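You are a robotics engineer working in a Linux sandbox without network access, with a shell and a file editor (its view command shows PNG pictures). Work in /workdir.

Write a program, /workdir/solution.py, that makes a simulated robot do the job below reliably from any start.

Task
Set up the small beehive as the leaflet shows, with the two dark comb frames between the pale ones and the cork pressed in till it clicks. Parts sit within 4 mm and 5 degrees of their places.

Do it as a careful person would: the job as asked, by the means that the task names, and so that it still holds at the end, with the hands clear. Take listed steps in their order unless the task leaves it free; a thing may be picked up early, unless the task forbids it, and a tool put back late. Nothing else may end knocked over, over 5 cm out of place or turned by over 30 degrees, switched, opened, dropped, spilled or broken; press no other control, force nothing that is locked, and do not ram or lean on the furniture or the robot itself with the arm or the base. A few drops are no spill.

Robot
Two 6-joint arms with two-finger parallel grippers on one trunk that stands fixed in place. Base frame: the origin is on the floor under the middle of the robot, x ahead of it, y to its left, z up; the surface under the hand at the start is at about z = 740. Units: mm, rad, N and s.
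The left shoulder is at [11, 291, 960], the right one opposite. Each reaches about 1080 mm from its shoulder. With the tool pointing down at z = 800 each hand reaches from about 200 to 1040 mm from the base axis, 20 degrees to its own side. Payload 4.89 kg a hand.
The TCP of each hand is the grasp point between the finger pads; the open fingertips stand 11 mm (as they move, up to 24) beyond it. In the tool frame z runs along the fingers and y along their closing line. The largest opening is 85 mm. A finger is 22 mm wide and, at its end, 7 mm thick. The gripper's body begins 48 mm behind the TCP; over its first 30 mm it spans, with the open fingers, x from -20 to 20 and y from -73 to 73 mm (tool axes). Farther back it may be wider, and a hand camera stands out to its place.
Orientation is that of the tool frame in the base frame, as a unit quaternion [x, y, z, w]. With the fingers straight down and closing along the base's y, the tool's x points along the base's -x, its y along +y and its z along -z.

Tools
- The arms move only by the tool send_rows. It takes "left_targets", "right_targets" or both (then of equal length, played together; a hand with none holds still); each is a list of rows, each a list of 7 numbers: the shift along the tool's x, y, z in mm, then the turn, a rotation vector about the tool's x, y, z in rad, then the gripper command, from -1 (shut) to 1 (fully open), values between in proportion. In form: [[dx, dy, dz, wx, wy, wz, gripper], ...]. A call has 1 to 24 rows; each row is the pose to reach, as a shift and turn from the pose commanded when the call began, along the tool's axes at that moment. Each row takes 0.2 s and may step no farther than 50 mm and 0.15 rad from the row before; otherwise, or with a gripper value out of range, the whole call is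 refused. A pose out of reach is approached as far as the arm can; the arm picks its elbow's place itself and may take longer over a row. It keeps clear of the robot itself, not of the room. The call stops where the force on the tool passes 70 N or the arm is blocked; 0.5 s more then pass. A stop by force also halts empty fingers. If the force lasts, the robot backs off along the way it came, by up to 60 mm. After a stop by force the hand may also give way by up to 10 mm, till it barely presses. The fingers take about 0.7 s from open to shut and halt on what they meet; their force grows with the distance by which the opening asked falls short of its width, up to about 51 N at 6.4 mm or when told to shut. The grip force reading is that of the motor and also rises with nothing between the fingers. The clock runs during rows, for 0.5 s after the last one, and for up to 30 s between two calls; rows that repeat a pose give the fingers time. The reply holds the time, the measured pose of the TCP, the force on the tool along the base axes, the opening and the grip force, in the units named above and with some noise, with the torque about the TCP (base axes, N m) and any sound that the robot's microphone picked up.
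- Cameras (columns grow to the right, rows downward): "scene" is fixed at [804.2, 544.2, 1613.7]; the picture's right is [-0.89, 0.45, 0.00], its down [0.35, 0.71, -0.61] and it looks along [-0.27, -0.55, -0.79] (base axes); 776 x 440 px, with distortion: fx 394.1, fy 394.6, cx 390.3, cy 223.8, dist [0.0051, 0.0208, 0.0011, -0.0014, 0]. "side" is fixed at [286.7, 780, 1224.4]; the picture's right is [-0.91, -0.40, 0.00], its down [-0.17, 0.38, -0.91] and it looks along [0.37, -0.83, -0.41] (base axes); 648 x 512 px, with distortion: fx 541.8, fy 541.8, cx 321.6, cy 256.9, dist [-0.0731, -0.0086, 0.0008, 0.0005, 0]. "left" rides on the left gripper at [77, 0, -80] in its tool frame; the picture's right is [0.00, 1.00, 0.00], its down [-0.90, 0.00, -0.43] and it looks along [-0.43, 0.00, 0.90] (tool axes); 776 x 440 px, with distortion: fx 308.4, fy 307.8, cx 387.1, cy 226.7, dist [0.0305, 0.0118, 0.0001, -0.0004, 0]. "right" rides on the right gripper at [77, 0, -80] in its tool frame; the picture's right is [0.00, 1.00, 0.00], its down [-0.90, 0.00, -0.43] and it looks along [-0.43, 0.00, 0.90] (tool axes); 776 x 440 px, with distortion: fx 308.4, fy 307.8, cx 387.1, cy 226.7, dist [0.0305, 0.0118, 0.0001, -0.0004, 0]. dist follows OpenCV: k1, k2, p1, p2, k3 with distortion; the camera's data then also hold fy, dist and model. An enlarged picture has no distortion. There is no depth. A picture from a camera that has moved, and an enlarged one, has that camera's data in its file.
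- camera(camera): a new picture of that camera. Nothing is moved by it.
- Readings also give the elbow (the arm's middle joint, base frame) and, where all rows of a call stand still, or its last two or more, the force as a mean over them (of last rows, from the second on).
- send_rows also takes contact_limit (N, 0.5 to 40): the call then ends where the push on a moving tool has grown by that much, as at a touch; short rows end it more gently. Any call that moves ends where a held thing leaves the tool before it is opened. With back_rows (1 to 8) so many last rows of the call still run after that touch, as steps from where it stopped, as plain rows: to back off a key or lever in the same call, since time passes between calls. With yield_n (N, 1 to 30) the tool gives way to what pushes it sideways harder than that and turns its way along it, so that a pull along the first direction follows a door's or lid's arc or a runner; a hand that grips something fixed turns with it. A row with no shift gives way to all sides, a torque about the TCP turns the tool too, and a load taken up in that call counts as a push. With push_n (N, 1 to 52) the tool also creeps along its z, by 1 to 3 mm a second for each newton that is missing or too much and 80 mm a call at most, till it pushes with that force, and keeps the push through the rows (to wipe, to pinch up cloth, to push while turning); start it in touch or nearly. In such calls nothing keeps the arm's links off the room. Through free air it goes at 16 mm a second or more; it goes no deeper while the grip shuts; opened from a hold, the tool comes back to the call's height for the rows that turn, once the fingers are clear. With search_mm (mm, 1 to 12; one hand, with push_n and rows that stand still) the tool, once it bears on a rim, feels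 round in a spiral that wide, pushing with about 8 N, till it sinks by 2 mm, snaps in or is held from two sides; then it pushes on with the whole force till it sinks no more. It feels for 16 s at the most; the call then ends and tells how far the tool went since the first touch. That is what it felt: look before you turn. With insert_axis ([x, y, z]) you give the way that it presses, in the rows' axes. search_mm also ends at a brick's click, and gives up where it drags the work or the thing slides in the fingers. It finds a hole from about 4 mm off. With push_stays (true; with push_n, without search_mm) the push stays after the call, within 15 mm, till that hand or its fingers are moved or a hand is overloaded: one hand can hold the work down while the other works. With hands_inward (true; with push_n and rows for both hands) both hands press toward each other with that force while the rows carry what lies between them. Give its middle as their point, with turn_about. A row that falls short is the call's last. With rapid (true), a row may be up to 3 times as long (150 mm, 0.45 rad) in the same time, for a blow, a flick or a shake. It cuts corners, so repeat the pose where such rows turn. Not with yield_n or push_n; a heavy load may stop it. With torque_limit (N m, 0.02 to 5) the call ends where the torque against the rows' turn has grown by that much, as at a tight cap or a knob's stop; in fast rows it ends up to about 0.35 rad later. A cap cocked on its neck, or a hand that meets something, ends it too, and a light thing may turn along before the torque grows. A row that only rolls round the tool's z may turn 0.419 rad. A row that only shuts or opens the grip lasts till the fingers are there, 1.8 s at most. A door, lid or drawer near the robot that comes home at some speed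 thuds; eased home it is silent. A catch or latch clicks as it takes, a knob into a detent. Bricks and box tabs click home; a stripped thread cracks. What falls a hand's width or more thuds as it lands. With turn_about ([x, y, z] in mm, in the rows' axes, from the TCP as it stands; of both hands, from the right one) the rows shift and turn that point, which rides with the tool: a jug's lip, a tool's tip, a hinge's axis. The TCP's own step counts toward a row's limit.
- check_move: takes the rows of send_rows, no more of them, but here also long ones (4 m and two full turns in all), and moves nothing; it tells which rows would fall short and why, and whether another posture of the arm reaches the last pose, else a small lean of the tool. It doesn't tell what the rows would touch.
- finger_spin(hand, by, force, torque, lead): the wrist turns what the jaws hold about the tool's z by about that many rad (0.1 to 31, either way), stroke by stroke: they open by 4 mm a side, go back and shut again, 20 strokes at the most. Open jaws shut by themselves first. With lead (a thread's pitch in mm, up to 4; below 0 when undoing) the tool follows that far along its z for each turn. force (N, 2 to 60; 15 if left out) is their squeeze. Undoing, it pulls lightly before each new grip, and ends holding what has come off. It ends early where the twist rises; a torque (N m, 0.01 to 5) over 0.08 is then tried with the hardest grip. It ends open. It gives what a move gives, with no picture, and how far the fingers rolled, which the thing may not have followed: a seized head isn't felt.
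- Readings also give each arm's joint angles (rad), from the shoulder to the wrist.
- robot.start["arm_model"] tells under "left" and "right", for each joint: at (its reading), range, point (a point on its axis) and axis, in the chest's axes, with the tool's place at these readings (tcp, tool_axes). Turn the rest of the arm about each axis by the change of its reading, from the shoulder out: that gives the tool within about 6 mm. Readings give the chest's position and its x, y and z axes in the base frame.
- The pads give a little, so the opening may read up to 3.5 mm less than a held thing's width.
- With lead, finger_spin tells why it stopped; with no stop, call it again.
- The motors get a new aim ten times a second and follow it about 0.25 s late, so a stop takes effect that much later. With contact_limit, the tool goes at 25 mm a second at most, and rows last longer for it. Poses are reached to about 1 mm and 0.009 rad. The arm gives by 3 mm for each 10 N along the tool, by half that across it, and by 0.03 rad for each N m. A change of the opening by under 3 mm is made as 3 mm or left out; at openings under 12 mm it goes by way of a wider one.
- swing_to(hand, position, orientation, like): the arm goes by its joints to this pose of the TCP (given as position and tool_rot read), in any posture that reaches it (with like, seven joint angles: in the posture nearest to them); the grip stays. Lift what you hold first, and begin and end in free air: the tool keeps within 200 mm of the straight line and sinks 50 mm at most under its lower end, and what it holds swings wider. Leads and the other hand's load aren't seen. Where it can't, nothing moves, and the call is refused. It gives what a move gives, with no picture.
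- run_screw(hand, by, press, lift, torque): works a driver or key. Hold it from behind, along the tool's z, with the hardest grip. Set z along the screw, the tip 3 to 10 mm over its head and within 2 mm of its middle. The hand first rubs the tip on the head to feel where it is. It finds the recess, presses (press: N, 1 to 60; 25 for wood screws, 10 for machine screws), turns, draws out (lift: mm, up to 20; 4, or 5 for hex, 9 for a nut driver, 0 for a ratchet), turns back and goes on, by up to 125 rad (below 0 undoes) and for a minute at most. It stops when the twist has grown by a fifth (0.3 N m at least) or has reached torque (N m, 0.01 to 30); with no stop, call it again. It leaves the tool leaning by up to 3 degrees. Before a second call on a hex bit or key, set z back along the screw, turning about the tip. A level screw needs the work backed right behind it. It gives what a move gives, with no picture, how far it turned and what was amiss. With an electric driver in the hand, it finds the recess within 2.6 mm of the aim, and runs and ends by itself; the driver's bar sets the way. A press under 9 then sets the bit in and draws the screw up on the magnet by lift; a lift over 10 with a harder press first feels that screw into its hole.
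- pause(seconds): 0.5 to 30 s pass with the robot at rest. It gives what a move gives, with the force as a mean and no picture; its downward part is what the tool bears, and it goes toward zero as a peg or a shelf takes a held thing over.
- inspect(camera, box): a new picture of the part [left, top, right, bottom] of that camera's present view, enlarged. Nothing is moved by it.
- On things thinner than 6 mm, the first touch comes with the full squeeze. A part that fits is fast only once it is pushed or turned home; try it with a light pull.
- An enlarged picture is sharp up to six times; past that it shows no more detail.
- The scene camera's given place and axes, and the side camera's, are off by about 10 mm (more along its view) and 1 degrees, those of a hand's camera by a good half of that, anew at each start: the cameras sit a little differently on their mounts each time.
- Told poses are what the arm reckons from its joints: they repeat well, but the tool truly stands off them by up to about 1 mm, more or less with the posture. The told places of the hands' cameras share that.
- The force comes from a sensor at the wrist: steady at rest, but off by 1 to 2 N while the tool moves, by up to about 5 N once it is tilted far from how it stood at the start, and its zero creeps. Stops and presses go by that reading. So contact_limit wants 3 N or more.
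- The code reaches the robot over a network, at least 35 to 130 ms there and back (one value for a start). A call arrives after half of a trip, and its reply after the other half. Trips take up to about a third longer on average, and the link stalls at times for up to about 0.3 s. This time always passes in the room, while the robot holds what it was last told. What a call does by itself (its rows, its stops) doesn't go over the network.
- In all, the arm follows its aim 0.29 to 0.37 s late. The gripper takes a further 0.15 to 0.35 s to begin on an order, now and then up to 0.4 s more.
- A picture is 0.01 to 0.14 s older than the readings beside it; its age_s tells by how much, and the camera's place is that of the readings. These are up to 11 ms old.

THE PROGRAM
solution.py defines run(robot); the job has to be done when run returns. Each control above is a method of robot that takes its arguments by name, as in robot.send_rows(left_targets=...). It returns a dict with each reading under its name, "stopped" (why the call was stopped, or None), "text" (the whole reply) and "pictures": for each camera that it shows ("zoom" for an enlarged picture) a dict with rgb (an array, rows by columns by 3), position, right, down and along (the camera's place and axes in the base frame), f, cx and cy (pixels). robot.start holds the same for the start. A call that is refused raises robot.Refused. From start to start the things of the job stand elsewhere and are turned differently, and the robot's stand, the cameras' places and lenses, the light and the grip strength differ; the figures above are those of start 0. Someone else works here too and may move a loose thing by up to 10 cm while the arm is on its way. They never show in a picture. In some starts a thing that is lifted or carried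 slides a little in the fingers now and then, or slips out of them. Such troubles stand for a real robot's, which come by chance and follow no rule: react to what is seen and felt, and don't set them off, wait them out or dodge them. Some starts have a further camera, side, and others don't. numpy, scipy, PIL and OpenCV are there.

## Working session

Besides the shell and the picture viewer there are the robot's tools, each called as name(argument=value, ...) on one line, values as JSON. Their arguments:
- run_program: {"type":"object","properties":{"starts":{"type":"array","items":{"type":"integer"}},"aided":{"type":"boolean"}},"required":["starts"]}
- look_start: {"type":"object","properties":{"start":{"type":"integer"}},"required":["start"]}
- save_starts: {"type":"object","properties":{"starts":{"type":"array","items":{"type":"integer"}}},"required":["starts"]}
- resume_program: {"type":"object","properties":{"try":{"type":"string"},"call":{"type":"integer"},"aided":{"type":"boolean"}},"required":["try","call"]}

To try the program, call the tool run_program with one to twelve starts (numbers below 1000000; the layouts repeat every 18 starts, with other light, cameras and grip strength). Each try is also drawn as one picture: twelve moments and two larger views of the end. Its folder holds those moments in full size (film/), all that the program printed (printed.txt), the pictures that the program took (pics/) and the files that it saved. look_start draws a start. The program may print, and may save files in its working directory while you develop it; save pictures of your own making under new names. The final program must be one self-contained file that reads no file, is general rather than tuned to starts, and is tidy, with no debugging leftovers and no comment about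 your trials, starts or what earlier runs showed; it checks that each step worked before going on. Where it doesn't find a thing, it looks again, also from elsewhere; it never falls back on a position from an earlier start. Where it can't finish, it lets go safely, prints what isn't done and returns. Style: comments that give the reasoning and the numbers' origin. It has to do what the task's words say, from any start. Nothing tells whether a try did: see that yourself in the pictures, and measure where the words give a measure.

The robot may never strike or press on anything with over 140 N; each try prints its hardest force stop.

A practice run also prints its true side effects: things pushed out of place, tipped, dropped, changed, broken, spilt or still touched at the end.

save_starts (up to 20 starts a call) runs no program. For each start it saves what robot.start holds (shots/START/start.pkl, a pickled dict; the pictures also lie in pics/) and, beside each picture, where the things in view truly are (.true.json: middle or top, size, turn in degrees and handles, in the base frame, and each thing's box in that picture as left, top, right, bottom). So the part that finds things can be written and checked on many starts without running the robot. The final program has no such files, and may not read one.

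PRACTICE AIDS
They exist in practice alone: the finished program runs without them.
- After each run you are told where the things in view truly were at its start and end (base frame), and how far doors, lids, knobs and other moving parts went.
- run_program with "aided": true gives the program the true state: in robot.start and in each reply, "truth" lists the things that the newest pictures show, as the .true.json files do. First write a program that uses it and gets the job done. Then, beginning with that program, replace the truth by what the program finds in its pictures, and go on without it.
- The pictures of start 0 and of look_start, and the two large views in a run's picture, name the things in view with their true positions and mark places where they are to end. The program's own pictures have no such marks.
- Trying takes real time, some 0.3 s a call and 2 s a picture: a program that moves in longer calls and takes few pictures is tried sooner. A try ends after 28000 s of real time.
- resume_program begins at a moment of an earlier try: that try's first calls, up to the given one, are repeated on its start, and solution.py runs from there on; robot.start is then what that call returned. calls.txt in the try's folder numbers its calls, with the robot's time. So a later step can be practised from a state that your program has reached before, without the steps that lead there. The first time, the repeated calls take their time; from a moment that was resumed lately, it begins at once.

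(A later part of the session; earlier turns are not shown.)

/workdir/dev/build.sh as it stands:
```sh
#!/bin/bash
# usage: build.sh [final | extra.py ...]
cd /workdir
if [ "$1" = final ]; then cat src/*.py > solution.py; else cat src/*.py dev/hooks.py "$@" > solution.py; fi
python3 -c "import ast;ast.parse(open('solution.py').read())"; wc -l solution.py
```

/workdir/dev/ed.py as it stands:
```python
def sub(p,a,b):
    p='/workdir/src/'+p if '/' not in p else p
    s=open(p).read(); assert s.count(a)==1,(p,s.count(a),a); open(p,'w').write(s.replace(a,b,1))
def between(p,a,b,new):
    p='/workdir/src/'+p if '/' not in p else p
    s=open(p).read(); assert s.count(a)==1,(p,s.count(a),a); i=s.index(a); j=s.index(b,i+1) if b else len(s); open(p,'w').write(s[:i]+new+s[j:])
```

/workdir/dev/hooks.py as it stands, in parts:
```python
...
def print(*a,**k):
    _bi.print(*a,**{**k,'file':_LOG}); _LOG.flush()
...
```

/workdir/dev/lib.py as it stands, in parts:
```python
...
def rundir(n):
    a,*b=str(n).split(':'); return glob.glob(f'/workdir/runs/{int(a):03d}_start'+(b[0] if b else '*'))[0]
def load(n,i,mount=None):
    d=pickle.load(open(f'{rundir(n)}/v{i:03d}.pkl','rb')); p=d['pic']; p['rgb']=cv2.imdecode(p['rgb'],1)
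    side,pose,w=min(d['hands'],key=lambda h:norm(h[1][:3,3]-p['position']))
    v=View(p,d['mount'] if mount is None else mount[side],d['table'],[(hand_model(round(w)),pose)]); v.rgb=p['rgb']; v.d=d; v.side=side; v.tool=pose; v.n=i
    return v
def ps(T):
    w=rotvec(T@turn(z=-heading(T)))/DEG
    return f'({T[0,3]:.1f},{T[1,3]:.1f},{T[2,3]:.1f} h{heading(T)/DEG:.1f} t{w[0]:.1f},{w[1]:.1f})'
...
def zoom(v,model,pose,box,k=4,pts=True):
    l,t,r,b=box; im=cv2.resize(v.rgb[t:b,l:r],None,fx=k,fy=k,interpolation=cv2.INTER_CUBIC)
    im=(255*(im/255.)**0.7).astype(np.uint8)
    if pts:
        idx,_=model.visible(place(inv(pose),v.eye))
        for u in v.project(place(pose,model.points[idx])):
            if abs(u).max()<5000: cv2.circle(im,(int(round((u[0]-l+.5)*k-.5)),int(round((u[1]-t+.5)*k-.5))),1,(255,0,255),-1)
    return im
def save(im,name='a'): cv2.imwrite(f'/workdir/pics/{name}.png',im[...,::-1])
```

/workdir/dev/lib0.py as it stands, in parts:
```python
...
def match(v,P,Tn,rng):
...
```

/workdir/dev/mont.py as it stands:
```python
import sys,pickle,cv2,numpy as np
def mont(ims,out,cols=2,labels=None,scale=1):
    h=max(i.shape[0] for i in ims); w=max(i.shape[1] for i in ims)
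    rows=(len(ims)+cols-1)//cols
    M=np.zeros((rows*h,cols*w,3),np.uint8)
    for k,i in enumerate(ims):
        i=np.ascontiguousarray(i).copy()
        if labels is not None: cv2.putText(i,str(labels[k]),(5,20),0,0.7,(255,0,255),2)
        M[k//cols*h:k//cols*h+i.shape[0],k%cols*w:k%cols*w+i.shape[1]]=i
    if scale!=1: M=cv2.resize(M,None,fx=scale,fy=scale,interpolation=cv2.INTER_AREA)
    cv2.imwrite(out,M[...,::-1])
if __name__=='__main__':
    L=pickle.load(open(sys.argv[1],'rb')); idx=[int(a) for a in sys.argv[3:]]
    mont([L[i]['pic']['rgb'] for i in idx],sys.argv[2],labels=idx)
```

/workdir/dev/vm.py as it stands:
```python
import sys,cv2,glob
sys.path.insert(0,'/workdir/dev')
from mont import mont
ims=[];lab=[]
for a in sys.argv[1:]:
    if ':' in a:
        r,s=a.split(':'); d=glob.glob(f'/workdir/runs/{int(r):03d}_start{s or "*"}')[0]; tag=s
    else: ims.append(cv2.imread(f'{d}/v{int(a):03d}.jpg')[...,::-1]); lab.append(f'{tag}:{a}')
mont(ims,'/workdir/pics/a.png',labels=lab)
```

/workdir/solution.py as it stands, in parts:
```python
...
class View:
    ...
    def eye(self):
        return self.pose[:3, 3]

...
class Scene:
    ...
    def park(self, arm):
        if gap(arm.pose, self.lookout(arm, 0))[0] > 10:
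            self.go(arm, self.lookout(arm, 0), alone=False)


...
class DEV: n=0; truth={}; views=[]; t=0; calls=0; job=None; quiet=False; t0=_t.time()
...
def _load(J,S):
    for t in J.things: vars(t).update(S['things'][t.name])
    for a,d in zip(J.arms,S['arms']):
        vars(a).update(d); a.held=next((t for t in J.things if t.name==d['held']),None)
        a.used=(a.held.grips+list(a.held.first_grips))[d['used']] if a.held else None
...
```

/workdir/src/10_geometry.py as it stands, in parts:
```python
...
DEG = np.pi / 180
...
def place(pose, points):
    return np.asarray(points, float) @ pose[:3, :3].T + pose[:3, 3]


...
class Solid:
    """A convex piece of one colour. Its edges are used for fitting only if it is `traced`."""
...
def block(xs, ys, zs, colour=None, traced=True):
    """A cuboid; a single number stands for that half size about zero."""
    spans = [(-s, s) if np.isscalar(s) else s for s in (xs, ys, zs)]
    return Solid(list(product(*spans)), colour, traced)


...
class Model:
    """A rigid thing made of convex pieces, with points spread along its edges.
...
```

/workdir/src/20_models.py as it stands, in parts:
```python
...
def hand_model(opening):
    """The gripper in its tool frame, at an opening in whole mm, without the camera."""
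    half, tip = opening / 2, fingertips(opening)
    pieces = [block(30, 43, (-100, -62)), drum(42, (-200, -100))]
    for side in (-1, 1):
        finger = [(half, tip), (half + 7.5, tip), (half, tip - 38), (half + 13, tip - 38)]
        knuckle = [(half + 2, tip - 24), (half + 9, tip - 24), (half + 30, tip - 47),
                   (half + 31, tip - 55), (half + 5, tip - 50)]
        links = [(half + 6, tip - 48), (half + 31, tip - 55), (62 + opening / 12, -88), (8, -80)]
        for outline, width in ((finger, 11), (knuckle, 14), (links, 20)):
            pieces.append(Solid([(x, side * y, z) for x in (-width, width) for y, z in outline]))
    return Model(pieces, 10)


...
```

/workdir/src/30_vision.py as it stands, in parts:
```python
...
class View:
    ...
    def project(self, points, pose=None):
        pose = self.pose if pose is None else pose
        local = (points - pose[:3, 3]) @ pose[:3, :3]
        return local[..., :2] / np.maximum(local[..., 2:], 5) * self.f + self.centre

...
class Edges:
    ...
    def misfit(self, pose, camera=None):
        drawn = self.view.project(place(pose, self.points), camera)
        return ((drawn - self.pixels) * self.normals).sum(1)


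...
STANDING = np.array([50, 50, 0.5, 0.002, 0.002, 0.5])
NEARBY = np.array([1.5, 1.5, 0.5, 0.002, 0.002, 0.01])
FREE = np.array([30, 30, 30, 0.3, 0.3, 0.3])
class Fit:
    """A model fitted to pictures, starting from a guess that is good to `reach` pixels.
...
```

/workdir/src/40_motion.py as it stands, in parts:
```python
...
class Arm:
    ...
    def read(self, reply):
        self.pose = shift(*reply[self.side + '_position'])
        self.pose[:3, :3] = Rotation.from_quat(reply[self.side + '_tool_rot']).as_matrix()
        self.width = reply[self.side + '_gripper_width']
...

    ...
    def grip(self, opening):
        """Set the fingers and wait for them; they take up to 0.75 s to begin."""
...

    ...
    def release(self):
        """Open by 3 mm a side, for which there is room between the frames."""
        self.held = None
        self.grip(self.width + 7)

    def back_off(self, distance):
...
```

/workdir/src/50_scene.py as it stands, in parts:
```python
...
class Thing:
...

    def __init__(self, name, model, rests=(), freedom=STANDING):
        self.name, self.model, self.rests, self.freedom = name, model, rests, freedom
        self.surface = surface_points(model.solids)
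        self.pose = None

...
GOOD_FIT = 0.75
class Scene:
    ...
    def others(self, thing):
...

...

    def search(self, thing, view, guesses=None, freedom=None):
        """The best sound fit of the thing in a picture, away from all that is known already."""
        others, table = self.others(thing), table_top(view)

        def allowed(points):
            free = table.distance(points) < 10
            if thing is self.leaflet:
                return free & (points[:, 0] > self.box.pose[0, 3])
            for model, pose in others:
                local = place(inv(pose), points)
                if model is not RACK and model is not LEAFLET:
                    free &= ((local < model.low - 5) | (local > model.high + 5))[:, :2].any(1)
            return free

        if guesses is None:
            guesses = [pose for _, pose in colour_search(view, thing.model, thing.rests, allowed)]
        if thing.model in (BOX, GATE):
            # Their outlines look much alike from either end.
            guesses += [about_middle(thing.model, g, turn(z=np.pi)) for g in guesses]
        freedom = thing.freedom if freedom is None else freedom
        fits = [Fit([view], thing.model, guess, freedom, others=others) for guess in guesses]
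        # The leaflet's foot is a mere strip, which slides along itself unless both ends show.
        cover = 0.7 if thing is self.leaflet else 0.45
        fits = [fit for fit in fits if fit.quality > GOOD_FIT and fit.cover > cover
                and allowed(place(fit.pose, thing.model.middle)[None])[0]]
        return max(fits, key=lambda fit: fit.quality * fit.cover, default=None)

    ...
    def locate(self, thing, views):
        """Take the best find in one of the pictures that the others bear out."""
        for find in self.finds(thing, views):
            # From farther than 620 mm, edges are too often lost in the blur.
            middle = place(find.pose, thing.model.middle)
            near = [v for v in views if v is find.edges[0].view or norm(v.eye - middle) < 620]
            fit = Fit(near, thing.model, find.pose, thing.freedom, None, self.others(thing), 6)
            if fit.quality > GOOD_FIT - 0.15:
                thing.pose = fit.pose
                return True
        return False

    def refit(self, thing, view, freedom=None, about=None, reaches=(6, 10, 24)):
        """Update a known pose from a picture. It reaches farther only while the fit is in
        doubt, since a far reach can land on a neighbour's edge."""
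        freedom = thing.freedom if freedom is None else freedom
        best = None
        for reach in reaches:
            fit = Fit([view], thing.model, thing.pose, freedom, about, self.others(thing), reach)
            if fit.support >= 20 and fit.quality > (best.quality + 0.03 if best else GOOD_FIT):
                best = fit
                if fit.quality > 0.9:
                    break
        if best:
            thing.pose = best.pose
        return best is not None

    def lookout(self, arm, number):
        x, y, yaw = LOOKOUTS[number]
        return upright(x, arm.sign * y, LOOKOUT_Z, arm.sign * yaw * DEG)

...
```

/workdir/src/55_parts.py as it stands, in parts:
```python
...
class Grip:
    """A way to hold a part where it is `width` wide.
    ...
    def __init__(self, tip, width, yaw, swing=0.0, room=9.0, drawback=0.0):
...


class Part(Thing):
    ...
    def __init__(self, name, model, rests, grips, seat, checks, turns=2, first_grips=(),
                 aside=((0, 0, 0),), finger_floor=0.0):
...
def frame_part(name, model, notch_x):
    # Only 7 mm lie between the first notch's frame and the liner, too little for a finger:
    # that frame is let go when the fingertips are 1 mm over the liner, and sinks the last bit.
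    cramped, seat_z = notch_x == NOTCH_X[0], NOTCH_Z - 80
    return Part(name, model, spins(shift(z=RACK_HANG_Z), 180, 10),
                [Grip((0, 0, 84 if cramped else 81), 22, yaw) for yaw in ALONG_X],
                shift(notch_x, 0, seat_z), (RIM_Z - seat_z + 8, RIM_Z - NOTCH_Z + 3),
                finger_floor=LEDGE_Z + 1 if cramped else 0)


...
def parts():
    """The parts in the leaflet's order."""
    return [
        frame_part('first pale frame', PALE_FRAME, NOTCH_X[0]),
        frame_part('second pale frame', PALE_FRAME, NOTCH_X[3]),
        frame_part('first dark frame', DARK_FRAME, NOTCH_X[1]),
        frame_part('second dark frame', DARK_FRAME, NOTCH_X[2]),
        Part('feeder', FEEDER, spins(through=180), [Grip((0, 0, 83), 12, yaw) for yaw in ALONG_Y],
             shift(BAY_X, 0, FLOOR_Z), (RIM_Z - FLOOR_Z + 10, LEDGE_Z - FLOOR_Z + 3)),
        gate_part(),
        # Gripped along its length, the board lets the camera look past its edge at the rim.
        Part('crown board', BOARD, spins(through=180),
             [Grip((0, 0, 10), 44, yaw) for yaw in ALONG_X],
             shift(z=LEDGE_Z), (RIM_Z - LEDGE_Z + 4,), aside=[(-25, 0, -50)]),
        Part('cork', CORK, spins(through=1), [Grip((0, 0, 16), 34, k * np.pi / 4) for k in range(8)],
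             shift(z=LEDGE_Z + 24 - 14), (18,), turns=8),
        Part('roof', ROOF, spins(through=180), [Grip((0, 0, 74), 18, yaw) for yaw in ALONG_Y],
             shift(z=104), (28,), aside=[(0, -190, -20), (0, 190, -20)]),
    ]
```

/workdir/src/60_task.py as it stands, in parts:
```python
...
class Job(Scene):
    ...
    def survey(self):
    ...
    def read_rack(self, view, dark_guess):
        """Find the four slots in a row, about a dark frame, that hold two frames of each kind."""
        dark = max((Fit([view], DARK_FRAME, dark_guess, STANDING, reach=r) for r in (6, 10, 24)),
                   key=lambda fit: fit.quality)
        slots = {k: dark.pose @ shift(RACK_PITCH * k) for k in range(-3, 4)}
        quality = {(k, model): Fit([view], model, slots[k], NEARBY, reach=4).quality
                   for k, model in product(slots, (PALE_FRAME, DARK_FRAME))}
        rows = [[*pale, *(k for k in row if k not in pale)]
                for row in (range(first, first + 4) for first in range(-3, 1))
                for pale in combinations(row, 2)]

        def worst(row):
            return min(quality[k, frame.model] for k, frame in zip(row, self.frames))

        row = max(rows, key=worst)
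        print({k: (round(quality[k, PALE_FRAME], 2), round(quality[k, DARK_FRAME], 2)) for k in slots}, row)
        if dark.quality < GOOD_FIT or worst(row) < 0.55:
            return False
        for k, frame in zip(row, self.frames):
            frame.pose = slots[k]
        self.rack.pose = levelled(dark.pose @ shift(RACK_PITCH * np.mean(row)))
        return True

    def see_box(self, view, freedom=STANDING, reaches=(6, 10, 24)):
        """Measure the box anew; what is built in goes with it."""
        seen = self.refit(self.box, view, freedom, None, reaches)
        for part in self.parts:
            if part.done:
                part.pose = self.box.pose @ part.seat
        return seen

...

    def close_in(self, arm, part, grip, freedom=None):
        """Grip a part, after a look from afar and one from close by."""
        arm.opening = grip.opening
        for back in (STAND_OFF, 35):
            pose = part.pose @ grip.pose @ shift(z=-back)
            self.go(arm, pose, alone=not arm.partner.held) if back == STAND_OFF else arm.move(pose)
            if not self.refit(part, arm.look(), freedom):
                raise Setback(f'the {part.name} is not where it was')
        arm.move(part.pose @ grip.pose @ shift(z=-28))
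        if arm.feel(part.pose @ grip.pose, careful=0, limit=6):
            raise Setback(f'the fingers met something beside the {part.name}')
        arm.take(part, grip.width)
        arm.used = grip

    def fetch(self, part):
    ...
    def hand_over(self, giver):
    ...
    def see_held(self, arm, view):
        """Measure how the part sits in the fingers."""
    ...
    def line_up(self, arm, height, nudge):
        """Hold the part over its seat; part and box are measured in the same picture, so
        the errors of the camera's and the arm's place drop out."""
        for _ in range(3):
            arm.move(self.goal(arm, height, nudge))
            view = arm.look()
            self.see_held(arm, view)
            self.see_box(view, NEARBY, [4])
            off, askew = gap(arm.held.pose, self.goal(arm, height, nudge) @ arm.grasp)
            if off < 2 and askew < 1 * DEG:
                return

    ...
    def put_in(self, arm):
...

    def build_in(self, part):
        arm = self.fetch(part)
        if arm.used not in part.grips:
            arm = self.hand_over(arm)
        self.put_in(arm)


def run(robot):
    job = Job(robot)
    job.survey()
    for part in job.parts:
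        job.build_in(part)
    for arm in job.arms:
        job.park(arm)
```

```bash
cd /workdir && cat > /tmp/e.py <<'E'
exec(open('dev/ed.py').read())
sub('20_models.py','''        finger = [(half, tip), (half + 7.5, tip), (half, tip - 38), (half + 13, tip - 38)]
''','''        finger = [(half, tip), (half + 7, tip), (half + 12, tip - 14), (half + 13, tip - 38),
                  (half, tip - 38)]
''')
sub('40_motion.py','''        """Open by 3 mm a side, for which there is room between the frames."""
        self.held = None
        self.grip(self.width + 7)
''','''        """Open by 2 mm a side; there is no room for more between the frames."""
        self.held = None
        self.grip(self.width + 4)
''')
sub('55_parts.py','84 if cramped else 81','84 if cramped else 82')
sub('55_parts.py','Grip((0, 0, 83), 12, yaw)','Grip((0, 0, 76), 12, yaw)')
between('50_scene.py','    def refit(','    def lookout(','''    def refit(self, thing, view, freedom=STANDING, about=None, reaches=(6, 10, 24)):
        """Update a known pose from a picture; tells whether the thing was seen.

        Half its outline, right where it was, is enough to confirm it: an edge is easily lost
        against a like colour. A far reach can land on a neighbour's edge, so it is tried only
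        in doubt, and has to do clearly better.
        """
        def fit(sigma, reach):
            found = Fit([view], thing.model, thing.pose, sigma, about, self.others(thing), reach)
            return found.quality * (found.support >= 20), found.pose

        quality, pose = fit(np.minimum(freedom, NEARBY), 4)
        for reach in reaches:
            if quality < 0.92:
                farther = fit(freedom, reach)
                if farther[0] > max(GOOD_FIT, quality + 0.04):
                    quality, pose = farther
        if quality > 0.5:
            thing.pose = pose
        return quality > 0.5

''')
sub('30_vision.py','NEARBY = np.array([1.5, 1.5, 0.5, 0.002, 0.002, 0.01])','NEARBY = np.array([1.5, 1.5, 1.5, 0.02, 0.02, 0.02])')
sub('60_task.py','Fit([view], model, slots[k], NEARBY, reach=4).quality','Fit([view], model, slots[k], NEARBY / 2, reach=4).quality')
sub('60_task.py','''    def see_box(self, view, freedom=STANDING, reaches=(6, 10, 24)):''','''    def see_box(self, view, reaches=(6, 10, 24)):''')
sub('60_task.py','self.refit(self.box, view, freedom, None, reaches)','self.refit(self.box, view, reaches=reaches)')
sub('60_task.py','''            self.see_box(view, NEARBY, [4])
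            off''','''            self.see_box(view, ())
            off''')
sub('60_task.py','self.see_box(view, NEARBY, [4])','self.see_box(view, [6])')
sub('60_task.py','def close_in(self, arm, part, grip, freedom=None)','def close_in(self, arm, part, grip, freedom=STANDING)')
sub('50_scene.py','def __init__(self, name, model, rests=(), freedom=STANDING):\n        self.name, self.model, self.rests, self.freedom = name, model, rests, freedom','def __init__(self, name, model, rests=()):\n        self.name, self.model, self.rests = name, model, rests')
sub('50_scene.py','def search(self, thing, view, guesses=None, freedom=None):','def search(self, thing, view, guesses=None, freedom=STANDING):')
sub('50_scene.py','        freedom = thing.freedom if freedom is None else freedom\n','')
sub('50_scene.py','find.pose, thing.freedom, None','find.pose, STANDING, None')
E
python3 /tmp/e.py
cat > dev/t8.py <<'E'
exec(open('/workdir/dev/lib.py').read())
import re
log=[]
_f=Fit.__init__
def g(self,*a,**k): _f(self,*a,**k); log.append(f'{self.quality:.2f}')
Fit.__init__=g
for r in sys.argv[1:]:
    J=Job(FakeRobot); L=open(rundir(r)+'/log.txt').read().split('\n'); last=None
    for n,l in enumerate(L):
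        m=re.match(r'\[\d+ t\d+\] fetch (.*)',l)
        if m: part=next(p for p in J.parts if p.name==m[1]); grasp=None; print('\n',r,part.name,end=': ')
        if l.startswith('     grasp'):
            v=load(r,int(L[n-1].split()[0][1:]))
            for t in J.things: t.pose=v.d['poses'][t.name]
            if grasp is not None: part.pose=v.tool@grasp
            arm=J.arms[0]; arm.held=part; arm.pose=v.tool; log.clear()
            try: J.see_held(arm,v)
            except Setback: print('FAIL',end='')
            grasp=arm.grasp; print(f'v{v.n}',grasp[:3,3].round(1),(grasp[0,2]/DEG).round(1),'/'.join(log),end=' | ')
E
python3 dev/t8.py 9:8 9:13 9:14 9:1
```

```text
 9:8 first pale frame: v20 [ -1.   -0.6 109.1] 0.2 0.94 | v21 [ -1.3  -0.4 109.5] 0.3 0.95 | v22 [ -1.   -0.2 109.1] 0.3 0.90/0.91/0.90/0.90 | v23 [ -0.7  -0.6 109.1] 0.0 0.90/0.90/0.89/0.88 | 
 9:8 second pale frame: v27 [  0.6   0.4 106.1] -0.2 0.95 | v28 [  0.3   0.2 106.4] -0.1 0.89/0.90/0.91/0.91 | v29 [  0.5  -0.2 106.2] -0.2 0.95 | v30 [  1.    0.2 106.1] -0.2 0.93 | 
 9:8 first dark frame: v34 [ -2.   -0.4 105.8] 0.9 0.84/0.85/0.84/0.84 | v35 [ -1.2  -0.4 105.2] 0.5 0.92 | v36 [  1.1  -0.5 103.7] -1.0 0.85/0.82/0.82/0.82 | v37 [  1.6  -0.5 102.9] -1.4 0.78/0.79/0.81/0.83 | v38 [ -0.4  -0.9 104.7] -0.2 0.82/0.82/0.83/0.83 | v39 [ -0.2  -0.7 104.4] -0.1 0.85/0.84/0.85/0.84 | 
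 9:8 second dark frame: v43 [ -1.1  -0.2 106. ] 1.0 0.91/0.92/0.92/0.92 | v44 [ -0.7  -0.2 105.6] 0.6 0.94 | v45 [ -0.1   0.1 105.2] 0.3 0.91/0.92/0.91/0.91 | v46 [ -0.    0.5 104.8] 0.0 0.93 | 
 9:8 feeder: v50 [  1.8   0.2 106.7] -1.2 0.96 | 
 9:13 first pale frame: v18 [ -0.5   0.1 109.1] 0.3 0.96 | v19 [ -0.4   0.1 108.8] 0.0 0.83/0.84/0.83/0.84 | v20 [ -0.8  -0.2 109. ] 0.6 0.85/0.93 | v21 [ -0.3  -0.8 113.2] 0.2 0.81/0.93 | v22 [ -0.5  -0.9 113.2] 0.2 0.94 | 
 9:13 second pale frame: v26 [ -0.4  -0.4 105.3] 0.3 0.96 | v27 [ -0.4  -0.3 104.9] 0.2 0.94 | v28 [ -0.3  -0.3 105.4] 0.2 0.93 | v29 [  0.   -0.6 105. ] 0.1 0.93 | 
 9:13 first dark frame: v33 [ -0.7   0.  106.1] 0.6 0.89/0.94 | v34 [ -0.6  -0.1 105.8] 0.5 0.91/0.93/0.92/0.93 | v35 [ -0.2  -0.4 105.5] 0.3 0.89/0.89/0.89/0.90 | v36 [  0.7  -0.5 104.8] -0.3 0.87/0.87/0.87/0.87 | 
 9:13 second dark frame: v40 [ -0.7  -0.4 106.1] 0.4 0.92 | v41 [ -0.8  -0.5 106. ] 0.5 0.76/0.75/0.74/0.65 | v42 [ -0.2  -0.6 105.5] 0.3 0.83/0.84/0.84/0.84 | v43 [  0.2   0.1 105. ] -0.3 0.95 | 
 9:13 feeder: v47 [  1.9  -0.8 107.3] -1.2 0.97 | 
 9:14 first pale frame: v18 [ -1.    0.  108.8] 0.4 0.91/0.92/0.90/0.92 | v19 [ -0.7  -0.3 109.1] 0.3 0.92/0.93/0.93/0.93 | v20 [ -0.9  -0.3 109. ] 0.5 0.95 | v21 [ -0.8  -0.2 109.2] 0.3 0.93 | 
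 9:14 second pale frame: v25 [ -0.6   0.5 105.5] 0.3 0.95 | v26 [ -0.7   0.1 105.1] 0.4 0.89/0.91/0.91/0.91 | v27 [ -0.5  -0.1 105.3] 0.3 0.93 | v28 [ -0.6  -0.1 105.2] 0.3 0.90/0.90/0.90/0.90 | 
 9:14 first dark frame: v32 [  0.7  -0.4 105.8] 0.2 0.97 | v33 [  0.5  -0.4 108.6] 0.2 0.83/0.95 | v34 [  0.5  -0.7 108.9] 0.3 0.97 | v35 [  1.3  -0.8 108.2] -0.0 0.95 | 
 9:14 second dark frame: v39 [ -0.1  -0.2 105.7] 0.6 0.92 | v40 [  0.2  -0.1 105.7] 0.1 0.92/0.93/0.93/0.61 | v41 [  0.5  -0.3 105.1] -0.1 0.92/0.92/0.92/0.57 | v42 [  0.9  -0.5 105.1] -0.2 0.96 | 
 9:14 feeder: 
 9:1 first pale frame: v13 [  0.   -0.6 109.1] 0.3 0.96 | v14 [ -0.6  -0.9 109.1] 0.4 0.92 | v15 [ -0.5  -0.6 109.2] 0.6 0.92 | v16 [ -0.   -1.  108.8] 0.2 0.96 | 
 9:1 second pale frame: v20 [ -0.5  -0.1 106.3] 0.1 0.96 | v21 [ -0.6   0.1 106.1] 0.2 0.81/0.81/0.81/0.81 | v22 [ -0.3  -0.  106. ] 0.1 0.84/0.85/0.85/0.85 | v23 [ -0.5  -0.3 105.9] 0.0 0.92/0.90/0.91/0.91 | 
 9:1 first dark frame: v27 [  0.8  -1.1 107.1] -0.5 0.93 | v28 [  1.4  -1.2 107. ] -1.0 0.80/0.78/0.80/0.80 | v29 [  1.5  -1.4 106.8] -1.0 0.78/0.77/0.79/0.77 | v30 [  1.7  -1.4 106.4] -1.2 0.80/0.78/0.78/0.78 | 
 9:1 second dark frame: v34 [ -0.3  -0.4 105.8] 0.6 0.87/0.89/0.89/0.93 | v35 [  1.4  -0.4 106.7] -0.8 0.80/0.73/0.79/0.54 | 
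```

```bash
cd /workdir && cat > dev/resume.sh <<'E'
#!/bin/bash
# usage: resume.sh RUN:START CALL [body]  -> builds solution.py that goes on from that state
cd /workdir
python3 - "$@" <<'P'
import sys,glob,base64,pickle,zlib
r,s=sys.argv[1].split(':'); d=glob.glob(f'/workdir/runs/{int(r):03d}_start{s}')[0]
b=base64.b64encode(zlib.compress(open(f'{d}/state{int(sys.argv[2]):03d}.pkl','rb').read())).decode()
body=sys.argv[3] if len(sys.argv)>3 else 'J.assemble()'
open('/workdir/dev/_res.py','w').write(f'''
def dev_run(robot):
    robot.start={{'chest position':[0,0,960],'chest axes':np.eye(3),**robot.start}}
    robot.start['pictures']={{s:{{'rgb':np.zeros((440,776,3))}} for s in ('left','right')}}
    DEV.calls={int(sys.argv[2])}
    J=Job(robot); _load(J,_p.loads(_z.decompress(_b64.b64decode('{b}'))))
    {body}
''')
print(d.split('/')[-1])
P
dev/build.sh dev/_res.py
E
chmod +x dev/resume.sh; python3 - <<'E'
exec(open('/workdir/dev/ed.py').read())
between('60_task.py','    def build_in(',None,'''    def build_in(self, part):
        arm = next((arm for arm in self.arms if arm.held), None) or self.fetch(part)
        if arm.used not in part.grips:
            arm = self.hand_over(arm)
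        self.put_in(arm)

    def assemble(self):
        for part in self.parts:
            if not part.done:
                self.build_in(part)
        for arm in self.arms:
            self.park(arm)


def run(robot):
    job = Job(robot)
    job.survey()
    job.assemble()
''')
E
ls runs/009_start8/state*; dev/resume.sh 9:8 137
```

```text
runs/009_start8/state040.pkl
runs/009_start8/state050.pkl
runs/009_start8/state064.pkl
runs/009_start8/state073.pkl
runs/009_start8/state087.pkl
runs/009_start8/state096.pkl
runs/009_start8/state114.pkl
runs/009_start8/state123.pkl
runs/009_start8/state137.pkl
runs/009_start8/state147.pkl
009_start8
1527 solution.py
```

resume_program(try="009_start8", call=137, aided=true)

```text
start 8: the program ran to its end; ended at 369 s after 44 calls; force stops 0; side effects: hive gate is still touched; picture: runs/011_start8/film.png
truly, at the start (base frame, mm): hive box middle [662.0, -22.0, 802.0], turned -94.0 degrees; foundation frame middle [710.0, -215.0, 798.0], turned -90.0 degrees; comb frame middle [710.0, -265.0, 798.0], turned -90.0 degrees; comb frame middle [710.0, -365.0, 798.0], turned -90.0 degrees; foundation frame middle [710.0, -315.0, 798.0], turned -90.0 degrees; syrup feeder middle [778.0, 186.0, 790.0], turned 17.0 degrees; entrance gate middle [641.0, 534.0, 744.0], turned 51.0 degrees; crown board middle [533.0, -314.0, 752.0], turned -98.0 degrees; hive roof middle [567.0, 285.0, 786.0], turned -89.0 degrees; cork middle [791.0, 521.0, 753.0], turned 77.0 degrees; leaflet middle [959.0, 294.0, 873.0], turned -82.0 degrees
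truly, at the end (base frame, mm): hive box middle [662.0, -21.0, 802.0], turned -94.0 degrees; foundation frame middle [673.0, -51.0, 806.0], turned -94.0 degrees; comb frame middle [676.0, -16.0, 806.0], turned -94.0 degrees; comb frame middle [679.0, 21.0, 806.0], turned -94.0 degrees; foundation frame middle [680.0, 57.0, 806.0], turned -94.0 degrees; syrup feeder middle [670.0, -97.0, 802.0], turned -94.0 degrees; entrance gate middle [533.0, 22.0, 964.0], turned -30.0 degrees; crown board middle [533.0, -314.0, 752.0], turned -98.0 degrees; hive roof middle [567.0, 285.0, 786.0], turned -89.0 degrees; cork middle [791.0, 521.0, 753.0], turned 77.0 degrees
CRASH Setback('the grip on the gate is 22 mm wide')
END calls 181 pics 13 sim 368.8 real 565 cpu 6
```

```bash
cd /workdir && cat > dev/log.sh <<'E'
#!/bin/bash
# log.sh RUN:START -> compact log
d=$(ls -d /workdir/runs/$(printf %03d ${1%%:*})_start${1##*:}); grep -v "^  File\|^    [a-z~^].*[(^]\|Traceback\|^    [ ~^]*$\|^     search\|  locate" $d/log.txt | sed 's/the force on the tool changed by as much.*/touch/; s/; the commanded pose.*//; s/contact_limit/cl/' | cut -c1-${2:-190}
E
chmod +x dev/log.sh; dev/log.sh 11:8; python3 dev/vm.py 11:8 6 7 8 9 11 12
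```

```text
[137 t0] fetch feeder
   plan left (-0.0,0.0,100.5 h180.0 t-180.0,0.0) 30.0 0.0
[137 t0] close_in left feeder 
[137 t0] go left (777.2,186.2,949.9 h-163.0 t172.0,52.7)
[137 t0] go right (600.0,-470.0,1150.0 h-90.0 t-0.0,-180.0)
     v0 FEEDER q0.97 n221 c0.97 moved 1.2mm 0.1deg (777.8,185.4,740.0 h17.0 t-0.0,-0.2)
     v1 FEEDER q0.97 n200 c0.87 moved 0.3mm 0.1deg (777.7,185.5,739.8 h16.9 t0.1,-0.1)
     #144 left {'cl': 6} rows 8 asked [ 0.13 -0.09 28.08] at [777.7, 185.3, 840.5] F [-0.4, -0.7, 0.0] T [0.11, -0.08, 0.01] w 29.5   
     v2 FEEDER q0.95 n177 c0.77 moved 0.5mm 0.2deg (777.6,184.6,789.1 h17.0 t0.2,-0.0)
     grasp [  0.74  -0.09 101.04] axis tilt [-0.12 -0.26] width 12.0
[147 t304] put_in left
[147 t304] bring left
[147 t304] go left (670.0,-96.7,1004.8 h85.7 t-13.5,-179.4)
     v3 FEEDER q0.65 n121 c0.53 moved 0.4mm 0.2deg (669.4,-96.8,903.9 h-94.2 t0.3,0.1)
     v3 FEEDER q0.65 n121 c0.53 moved 0.5mm 0.2deg (669.4,-96.8,903.8 h-94.3 t0.3,0.1)
     v3 FEEDER q0.61 n112 c0.49 moved 0.5mm 0.3deg (669.6,-96.7,903.6 h-94.3 t0.4,0.0)
     v3 FEEDER q0.61 n113 c0.49 moved 0.6mm 0.3deg (669.6,-96.7,903.5 h-94.3 t0.4,0.0)
     grasp [  0.48  -0.37 101.25] axis tilt [-0.3  -0.17] width 12.0  vs seat [  0.57  -0.26 152.1 ] [-0.3   0.36 -0.02]
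     v3 BOX q1.00 n36 c0.29 moved 1.2mm 0.1deg (674.5,-22.7,739.4 h-94.3 t-0.1,-0.0)
[151 t311] lower left 122.0 107.0
[151 t311] line_up left 122.0 [0 0]
     v4 FEEDER q0.59 n110 c0.48 moved 0.3mm 0.3deg (669.4,-95.7,874.6 h-94.3 t-0.3,-0.1)
     v4 FEEDER q0.59 n110 c0.48 moved 0.3mm 0.3deg (669.4,-95.7,874.6 h-94.4 t-0.3,-0.1)
     v4 FEEDER q0.57 n106 c0.46 moved 0.8mm 0.2deg (669.6,-95.4,873.7 h-94.4 t0.2,-0.2)
     v4 FEEDER q0.58 n109 c0.48 moved 0.3mm 0.3deg (669.5,-95.7,874.4 h-94.5 t-0.2,-0.0)
     grasp [  0.6   -0.34 100.99] axis tilt [-0.05 -0.06] width 12.0  vs seat [ -0.56   0.41 123.09] [ 0.04 -0.2  -0.08]
     v4 BOX q1.00 n34 c0.27 moved 0.2mm 0.1deg (674.7,-22.7,739.4 h-94.3 t-0.1,-0.1)
     #154 left {'cl': 5} rows 11 asked [-0.44 -0.24 15.49] at [668.8, -96.4, 959.2] F [-0.3, -0.9, -0.4] T [0.14, -0.05, 0.0] w 12.0   
   lowered feeder False 106.6 lowest 107.0
[154 t316] lower left 107.0 0
[154 t316] line_up left 107.0 [0 0]
     v5 FEEDER q0.58 n108 c0.47 moved 0.2mm 0.1deg (668.5,-96.2,858.4 h-94.4 t-0.2,-0.1)
     v5 FEEDER q0.58 n108 c0.47 moved 0.2mm 0.2deg (668.6,-96.2,858.3 h-94.4 t-0.1,-0.1)
     v5 FEEDER q0.56 n104 c0.45 moved 0.3mm 0.3deg (668.6,-96.1,858.1 h-94.5 t-0.1,-0.0)
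     v5 FEEDER q0.56 n104 c0.45 moved 0.3mm 0.3deg (668.6,-96.1,858.2 h-94.5 t-0.1,-0.0)
     grasp [  0.73  -0.32 100.87] axis tilt [-0.14 -0.09] width 12.0  vs seat [  0.01  -0.5  106.86] [ 0.02 -0.05 -0.1 ]
     v5 BOX q1.00 n34 c0.27 moved 0.1mm 0.1deg (674.7,-22.8,739.4 h-94.3 t-0.2,-0.1)
     #157 left {'cl': 5} rows 24 asked [ 0.17  0.16 92.  ] at [669.8, -96.8, 867.5] F [-0.2, -0.2, 0.0] T [0.09, -0.02, 0.03] w 12.0   
     #158 left {'cl': 5} rows 11 asked [ 0.08 -0.14 18.97] at [670.0, -96.8, 852.5] F [-0.3, -0.8, 0.0] T [0.1, -0.13, -0.01] w 12.0 STOP stopped in row 11 (left hand): touch
   lowered feeder True -0.0 lowest -4
[161 t330] check_seated feeder v6
     v6 BOX q1.00 n70 c0.56 moved 0.7mm 0.1deg (674.8,-22.1,739.4 h-94.3 t-0.2,-0.2)
     v6 FEEDER q0.74 n98 c0.43 moved 3.5mm 2.5deg (668.8,-92.9,749.9 h-94.4 t2.3,0.1)
   SEATED feeder 0.74 (-3.0,-0.8,-1.7 h-0.2 t-0.5,2.5)
[161 t330] fetch gate
   plan left (-0.0,10.8,48.1 h-90.0 t0.0,143.3) 58 0.0125
[161 t330] close_in left gate 
[161 t330] go left (638.2,535.8,878.1 h-39.2 t-139.5,113.7)
     v7 GATE q0.82 n119 c0.82 moved 2.0mm 0.1deg (606.4,563.0,745.0 h50.8 t47.1,57.7)
     v7 GATE q0.78 n113 c0.78 moved 2.0mm 0.1deg (606.5,563.0,745.1 h50.7 t47.2,57.7)
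     v7 GATE q0.78 n113 c0.78 moved 2.0mm 0.1deg (606.5,563.0,745.1 h50.7 t47.2,57.6)
     v7 GATE q0.78 n113 c0.78 moved 2.0mm 0.1deg (606.5,563.0,745.0 h50.7 t47.2,57.7)
     v8 GATE q0.82 n119 c0.82 moved 1.3mm 0.0deg (606.2,562.9,743.7 h50.8 t47.1,57.7)
     v8 GATE q0.82 n119 c0.82 moved 1.3mm 0.0deg (606.2,562.9,743.7 h50.8 t47.1,57.7)
     v8 GATE q0.82 n119 c0.82 moved 1.3mm 0.0deg (606.2,562.9,743.7 h50.8 t47.1,57.7)
     v8 GATE q0.81 n118 c0.81 moved 1.3mm 0.0deg (606.2,562.9,743.7 h50.8 t47.1,57.6)
     #168 left {'cl': 6} rows 7 asked [ 0.17 -0.06 28.  ] at [639.2, 535.3, 767.1] F [-0.2, -0.6, 0.1] T [0.1, -0.03, 0.01] w 58.3   
     v9 GATE q0.74 n99 c0.68 moved 0.7mm 0.6deg (605.4,562.7,793.1 h51.1 t47.1,58.2)
     v9 GATE q0.74 n99 c0.68 moved 0.7mm 0.6deg (605.4,562.7,793.1 h51.1 t47.1,58.2)
     v9 GATE q0.74 n99 c0.68 moved 0.7mm 0.6deg (605.4,562.7,793.1 h51.1 t47.1,58.2)
     v9 GATE q0.74 n99 c0.68 moved 0.7mm 0.6deg (605.4,562.7,793.1 h51.1 t47.1,58.2)
     grasp [-43.26  -0.12  23.81] axis tilt [55.39 -0.18] width 40.0
[171 t350] hand_over left
[171 t350] go left (542.7,39.7,974.5 h-120.5 t79.3,135.0)
     v10 GATE q0.81 n108 c0.74 moved 1.0mm 0.4deg (544.0,40.7,923.7 h-30.1 t14.4,-8.2)
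     v10 GATE q0.80 n106 c0.73 moved 1.0mm 0.4deg (544.0,40.7,923.7 h-30.1 t14.4,-8.2)
     v10 GATE q0.81 n108 c0.74 moved 1.0mm 0.4deg (544.0,40.6,923.7 h-30.1 t14.4,-8.2)
     v10 GATE q0.80 n107 c0.74 moved 1.0mm 0.4deg (544.0,40.6,923.7 h-30.1 t14.4,-8.2)
     grasp [-43.8   -0.15  24.61] axis tilt [55.46 -0.33] width 40.0
[174 t357] close_in right gate  
[174 t357] go right (494.0,-46.7,1104.9 h-120.1 t-87.5,-150.8)
     v11 GATE q0.88 n143 c0.82 moved 0.9mm 0.7deg (544.5,40.9,924.5 h-30.7 t14.0,-8.3)
     v11 GATE q0.89 n143 c0.82 moved 0.9mm 0.7deg (544.5,40.9,924.4 h-30.7 t14.0,-8.3)
     v11 GATE q0.89 n143 c0.82 moved 0.9mm 0.7deg (544.6,40.9,924.3 h-30.7 t14.0,-8.3)
     v11 GATE q0.89 n144 c0.82 moved 0.9mm 0.8deg (544.5,40.9,924.4 h-30.8 t14.0,-8.3)
     v12 GATE q0.78 n127 c0.73 moved 0.4mm 1.0deg (544.5,41.1,924.2 h-29.8 t13.7,-8.1)
     v12 GATE q0.84 n136 c0.78 moved 0.6mm 1.4deg (544.6,41.3,924.1 h-29.4 t13.7,-8.0)
     v12 GATE q0.83 n135 c0.77 moved 0.5mm 1.3deg (544.5,41.2,924.2 h-29.5 t13.7,-8.1)
     v12 GATE q0.84 n136 c0.78 moved 0.5mm 1.3deg (544.5,41.3,924.1 h-29.5 t13.7,-8.0)
     #180 right {'cl': 6} rows 7 asked [ 0.24  0.13 27.95] at [521.5, 0.5, 1009.8] F [0.4, 0.9, -0.5] T [-0.1, 0.06, 0.01] w 37.6   
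    J.assemble()
<run_path>.Setback: the grip on the gate is 22 mm wide
```

View /workdir/pics/a.png

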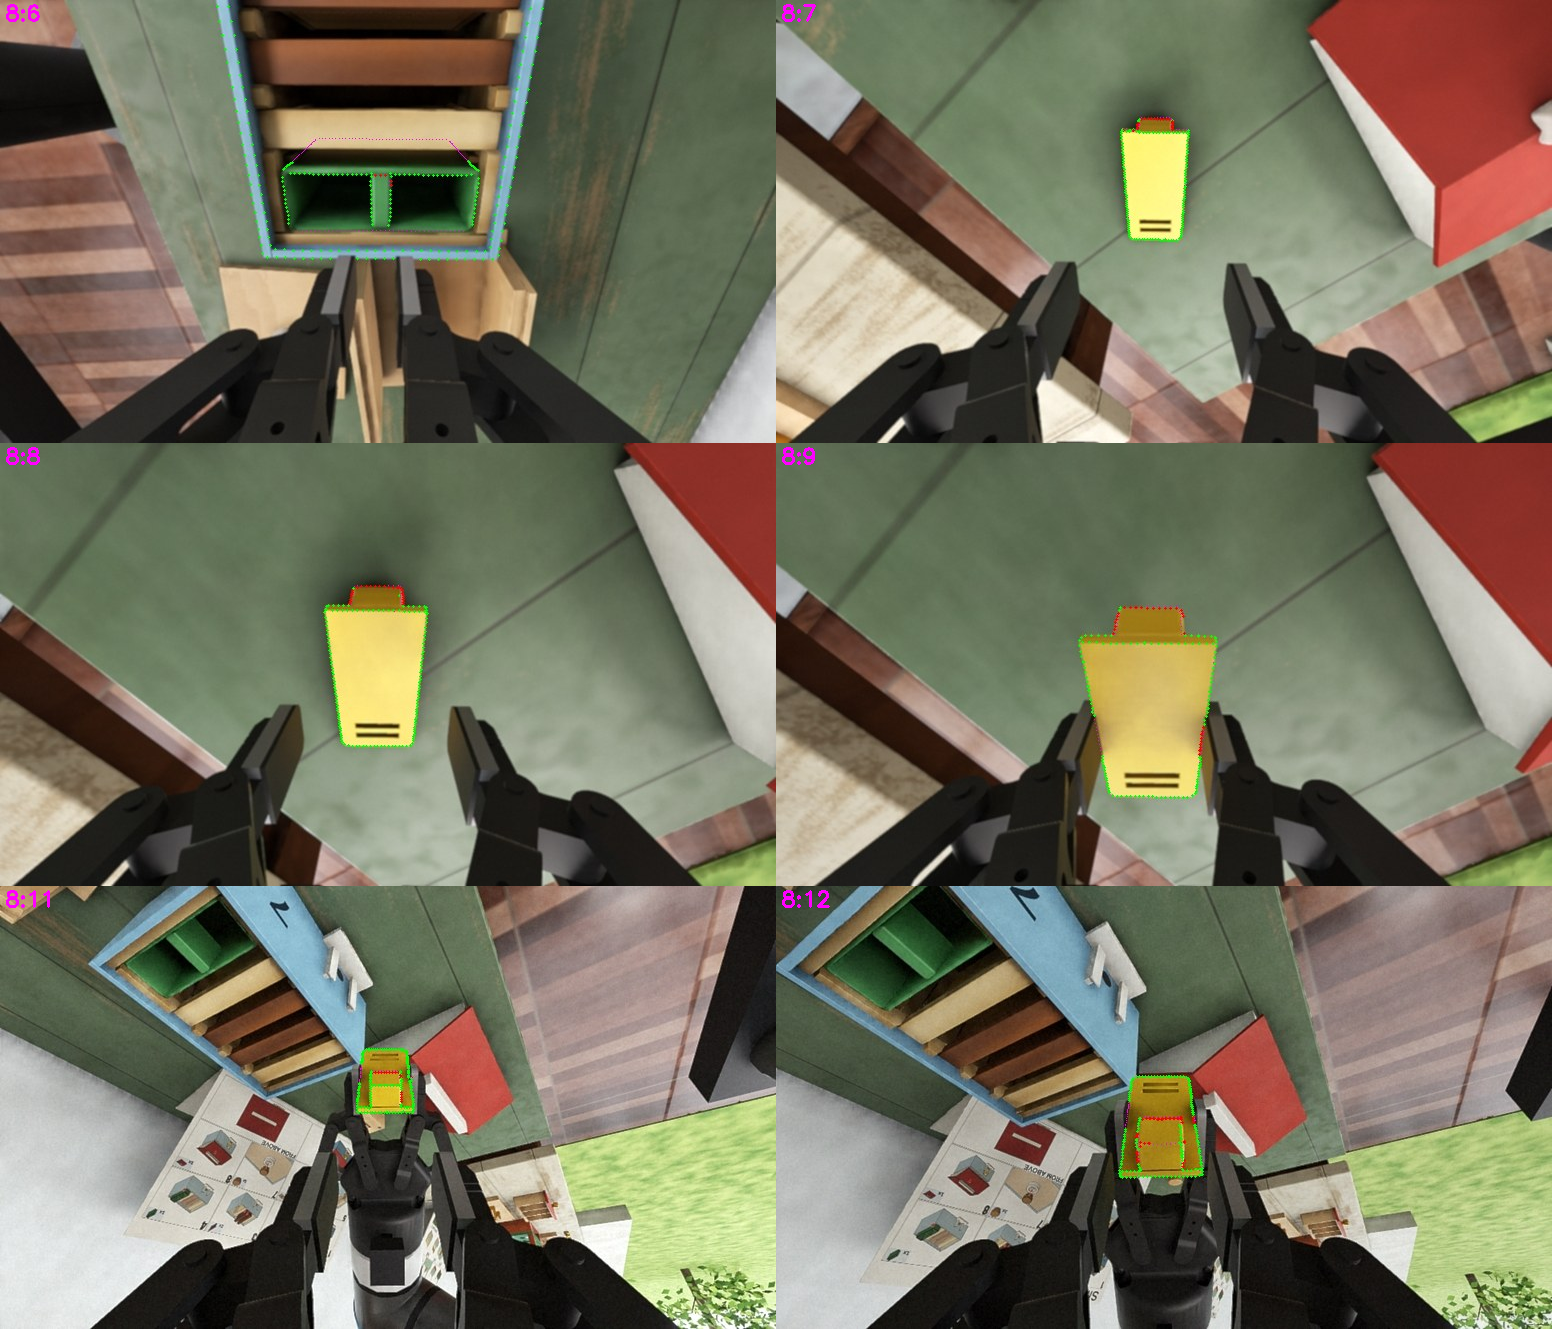

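```bash
cd /workdir && cat > dev/t6.py <<'E'
exec(open('/workdir/dev/lib.py').read())
def gm(kx,ky,k0,k1,px,c):
    plate = Solid([(side * x, y, z) for side in (-1, 1) for y in (-4, 0) for x, z in ((px-c, 0), (px, c), (px, 88))], 'yellow')
    return Model([block(kx, (-ky, -4), (k0, k1), 'yellow'), plate], 2)
V=[load('11:8',i) for i in range(7,13)]
for v in V: v.near=v.near+[(hand_model(round(w)),p) for s,p,w in v.d['hands'] if s!=v.side]
def cost(p,show=False):
    m=gm(*p); c=[]
    for v in V:
        f=Fit([v],m,v.d['poses']['gate'],FREE/5,reach=6)
        r=f.edges[0].misfit(f.pose); c.append(np.minimum(r**2,2).mean())
        if show: print(f'q{f.quality:.2f} n{f.support} rms {c[-1]**.5:.2f}',ps(f.pose),'tilt',np.arccos(f.pose[2,2])/DEG,'lowest',place(f.pose,m.solids[0].corners)[:,2].min(),place(f.pose,m.solids[1].corners)[:,2].min(),(inv(v.tool)@f.pose)[:3,3])
    return np.mean(c)
p=np.array([11,23,68,88,20,2.5]); best=cost(p)
for step in (1,0.5,0.25):
    for k in (0,1,2,3,5,0,1,2,3):
        for d in (step,-step):
            while True:
                q=p.copy(); q[k]+=d
                if q[5]<.3: break
                c=cost(q)
                if c<best: best,p=c,q
                else: break
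    print(p,best)
cost(p,True)
print([(t['size'],t['centre']) for t in V[0].d['truth'] if 'gate' in t['name']])
m=gm(*p); ims=[]
for v,b in ((V[2],(300,155,450,365)),(V[5],(310,130,460,340))):
    ims.append(zoom(v,m,Fit([v],m,v.d['poses']['gate'],FREE/5,reach=6).pose,b,4))
save(np.hstack(ims))
v=load('11:8',5); f=v.d['poses']['feeder']
for z in (3,8,15,30,60): print(z,[v.logs[tuple(v.project(place(f,[s*21,y,z])).astype(int)[::-1])] for s in [np.sign(place(inv(f),v.eye)[0])] for y in (-55,0,55)])
E
python3 dev/t6.py
```

```text
[11.  24.  67.  88.  20.   2.5] 0.25406233062889283
[10.5 23.5 66.5 89.  20.   3. ] 0.2176099629502113
[10.5  23.75 66.5  89.   20.    3.  ] 0.21645603953188905
q0.90 n133 rms 0.63 (606.2,563.3,744.1 h50.6 t46.0,56.3) tilt 72.66366883203548 lowest 741.1643279553776 740.1704040167674 [-39.92  -1.72 134.11]
q0.90 n132 rms 0.27 (606.2,562.9,743.7 h50.7 t47.2,57.7) tilt 74.51161506809929 lowest 738.5327277266601 739.8048513467629 [-42.51  -0.38  59.72]
q0.83 n113 rms 0.45 (605.4,562.7,793.1 h51.0 t47.1,58.2) tilt 74.86526379132624 lowest 787.5255444480922 789.2253325863509 [-43.24  -0.14  23.79]
q0.81 n110 rms 0.49 (544.0,40.6,923.8 h-30.3 t14.2,-8.2) tilt 16.441065236610676 lowest 980.877247389973 922.6741544786651 [-43.67  -0.21  24.53]
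q0.95 n167 rms 0.33 (545.2,41.9,922.8 h-31.2 t13.5,-8.1) tilt 15.751087293764135 lowest 980.3313604685518 921.6884299331546 [ -1.79  -0.51 209.09]
q0.90 n159 rms 0.53 (544.5,41.1,924.2 h-30.4 t13.7,-8.2) tilt 15.950360295719518 lowest 981.5992578541759 923.072458862101 [ -1.36  -0.65 132.07]
[([40.0, 22.0, 88.0], [641.0, 534.0, 744.0])]
3 [array([ 0.02, -0.33, -0.43], dtype=float32), array([-0.12, -0.37, -0.35], dtype=float32), array([ 0.19, -0.3 , -0.44], dtype=float32)]
8 [array([-0.09, -0.26,  0.02], dtype=float32), array([-0.15, -0.3 ,  0.15], dtype=float32), array([-0.01, -0.27,  0.13], dtype=float32)]
15 [array([-0.18, -0.31,  0.15], dtype=float32), array([-0.2 , -0.33,  0.21], dtype=float32), array([-0.08, -0.29,  0.2 ], dtype=float32)]
30 [array([-0.34, -0.28,  0.3 ], dtype=float32), array([-0.29, -0.29,  0.27], dtype=float32), array([-0.23, -0.29,  0.25], dtype=float32)]
60 [array([-0.46, -0.27,  0.31], dtype=float32), array([-0.47, -0.33,  0.27], dtype=float32), array([-0.49, -0.28,  0.31], dtype=float32)]
```

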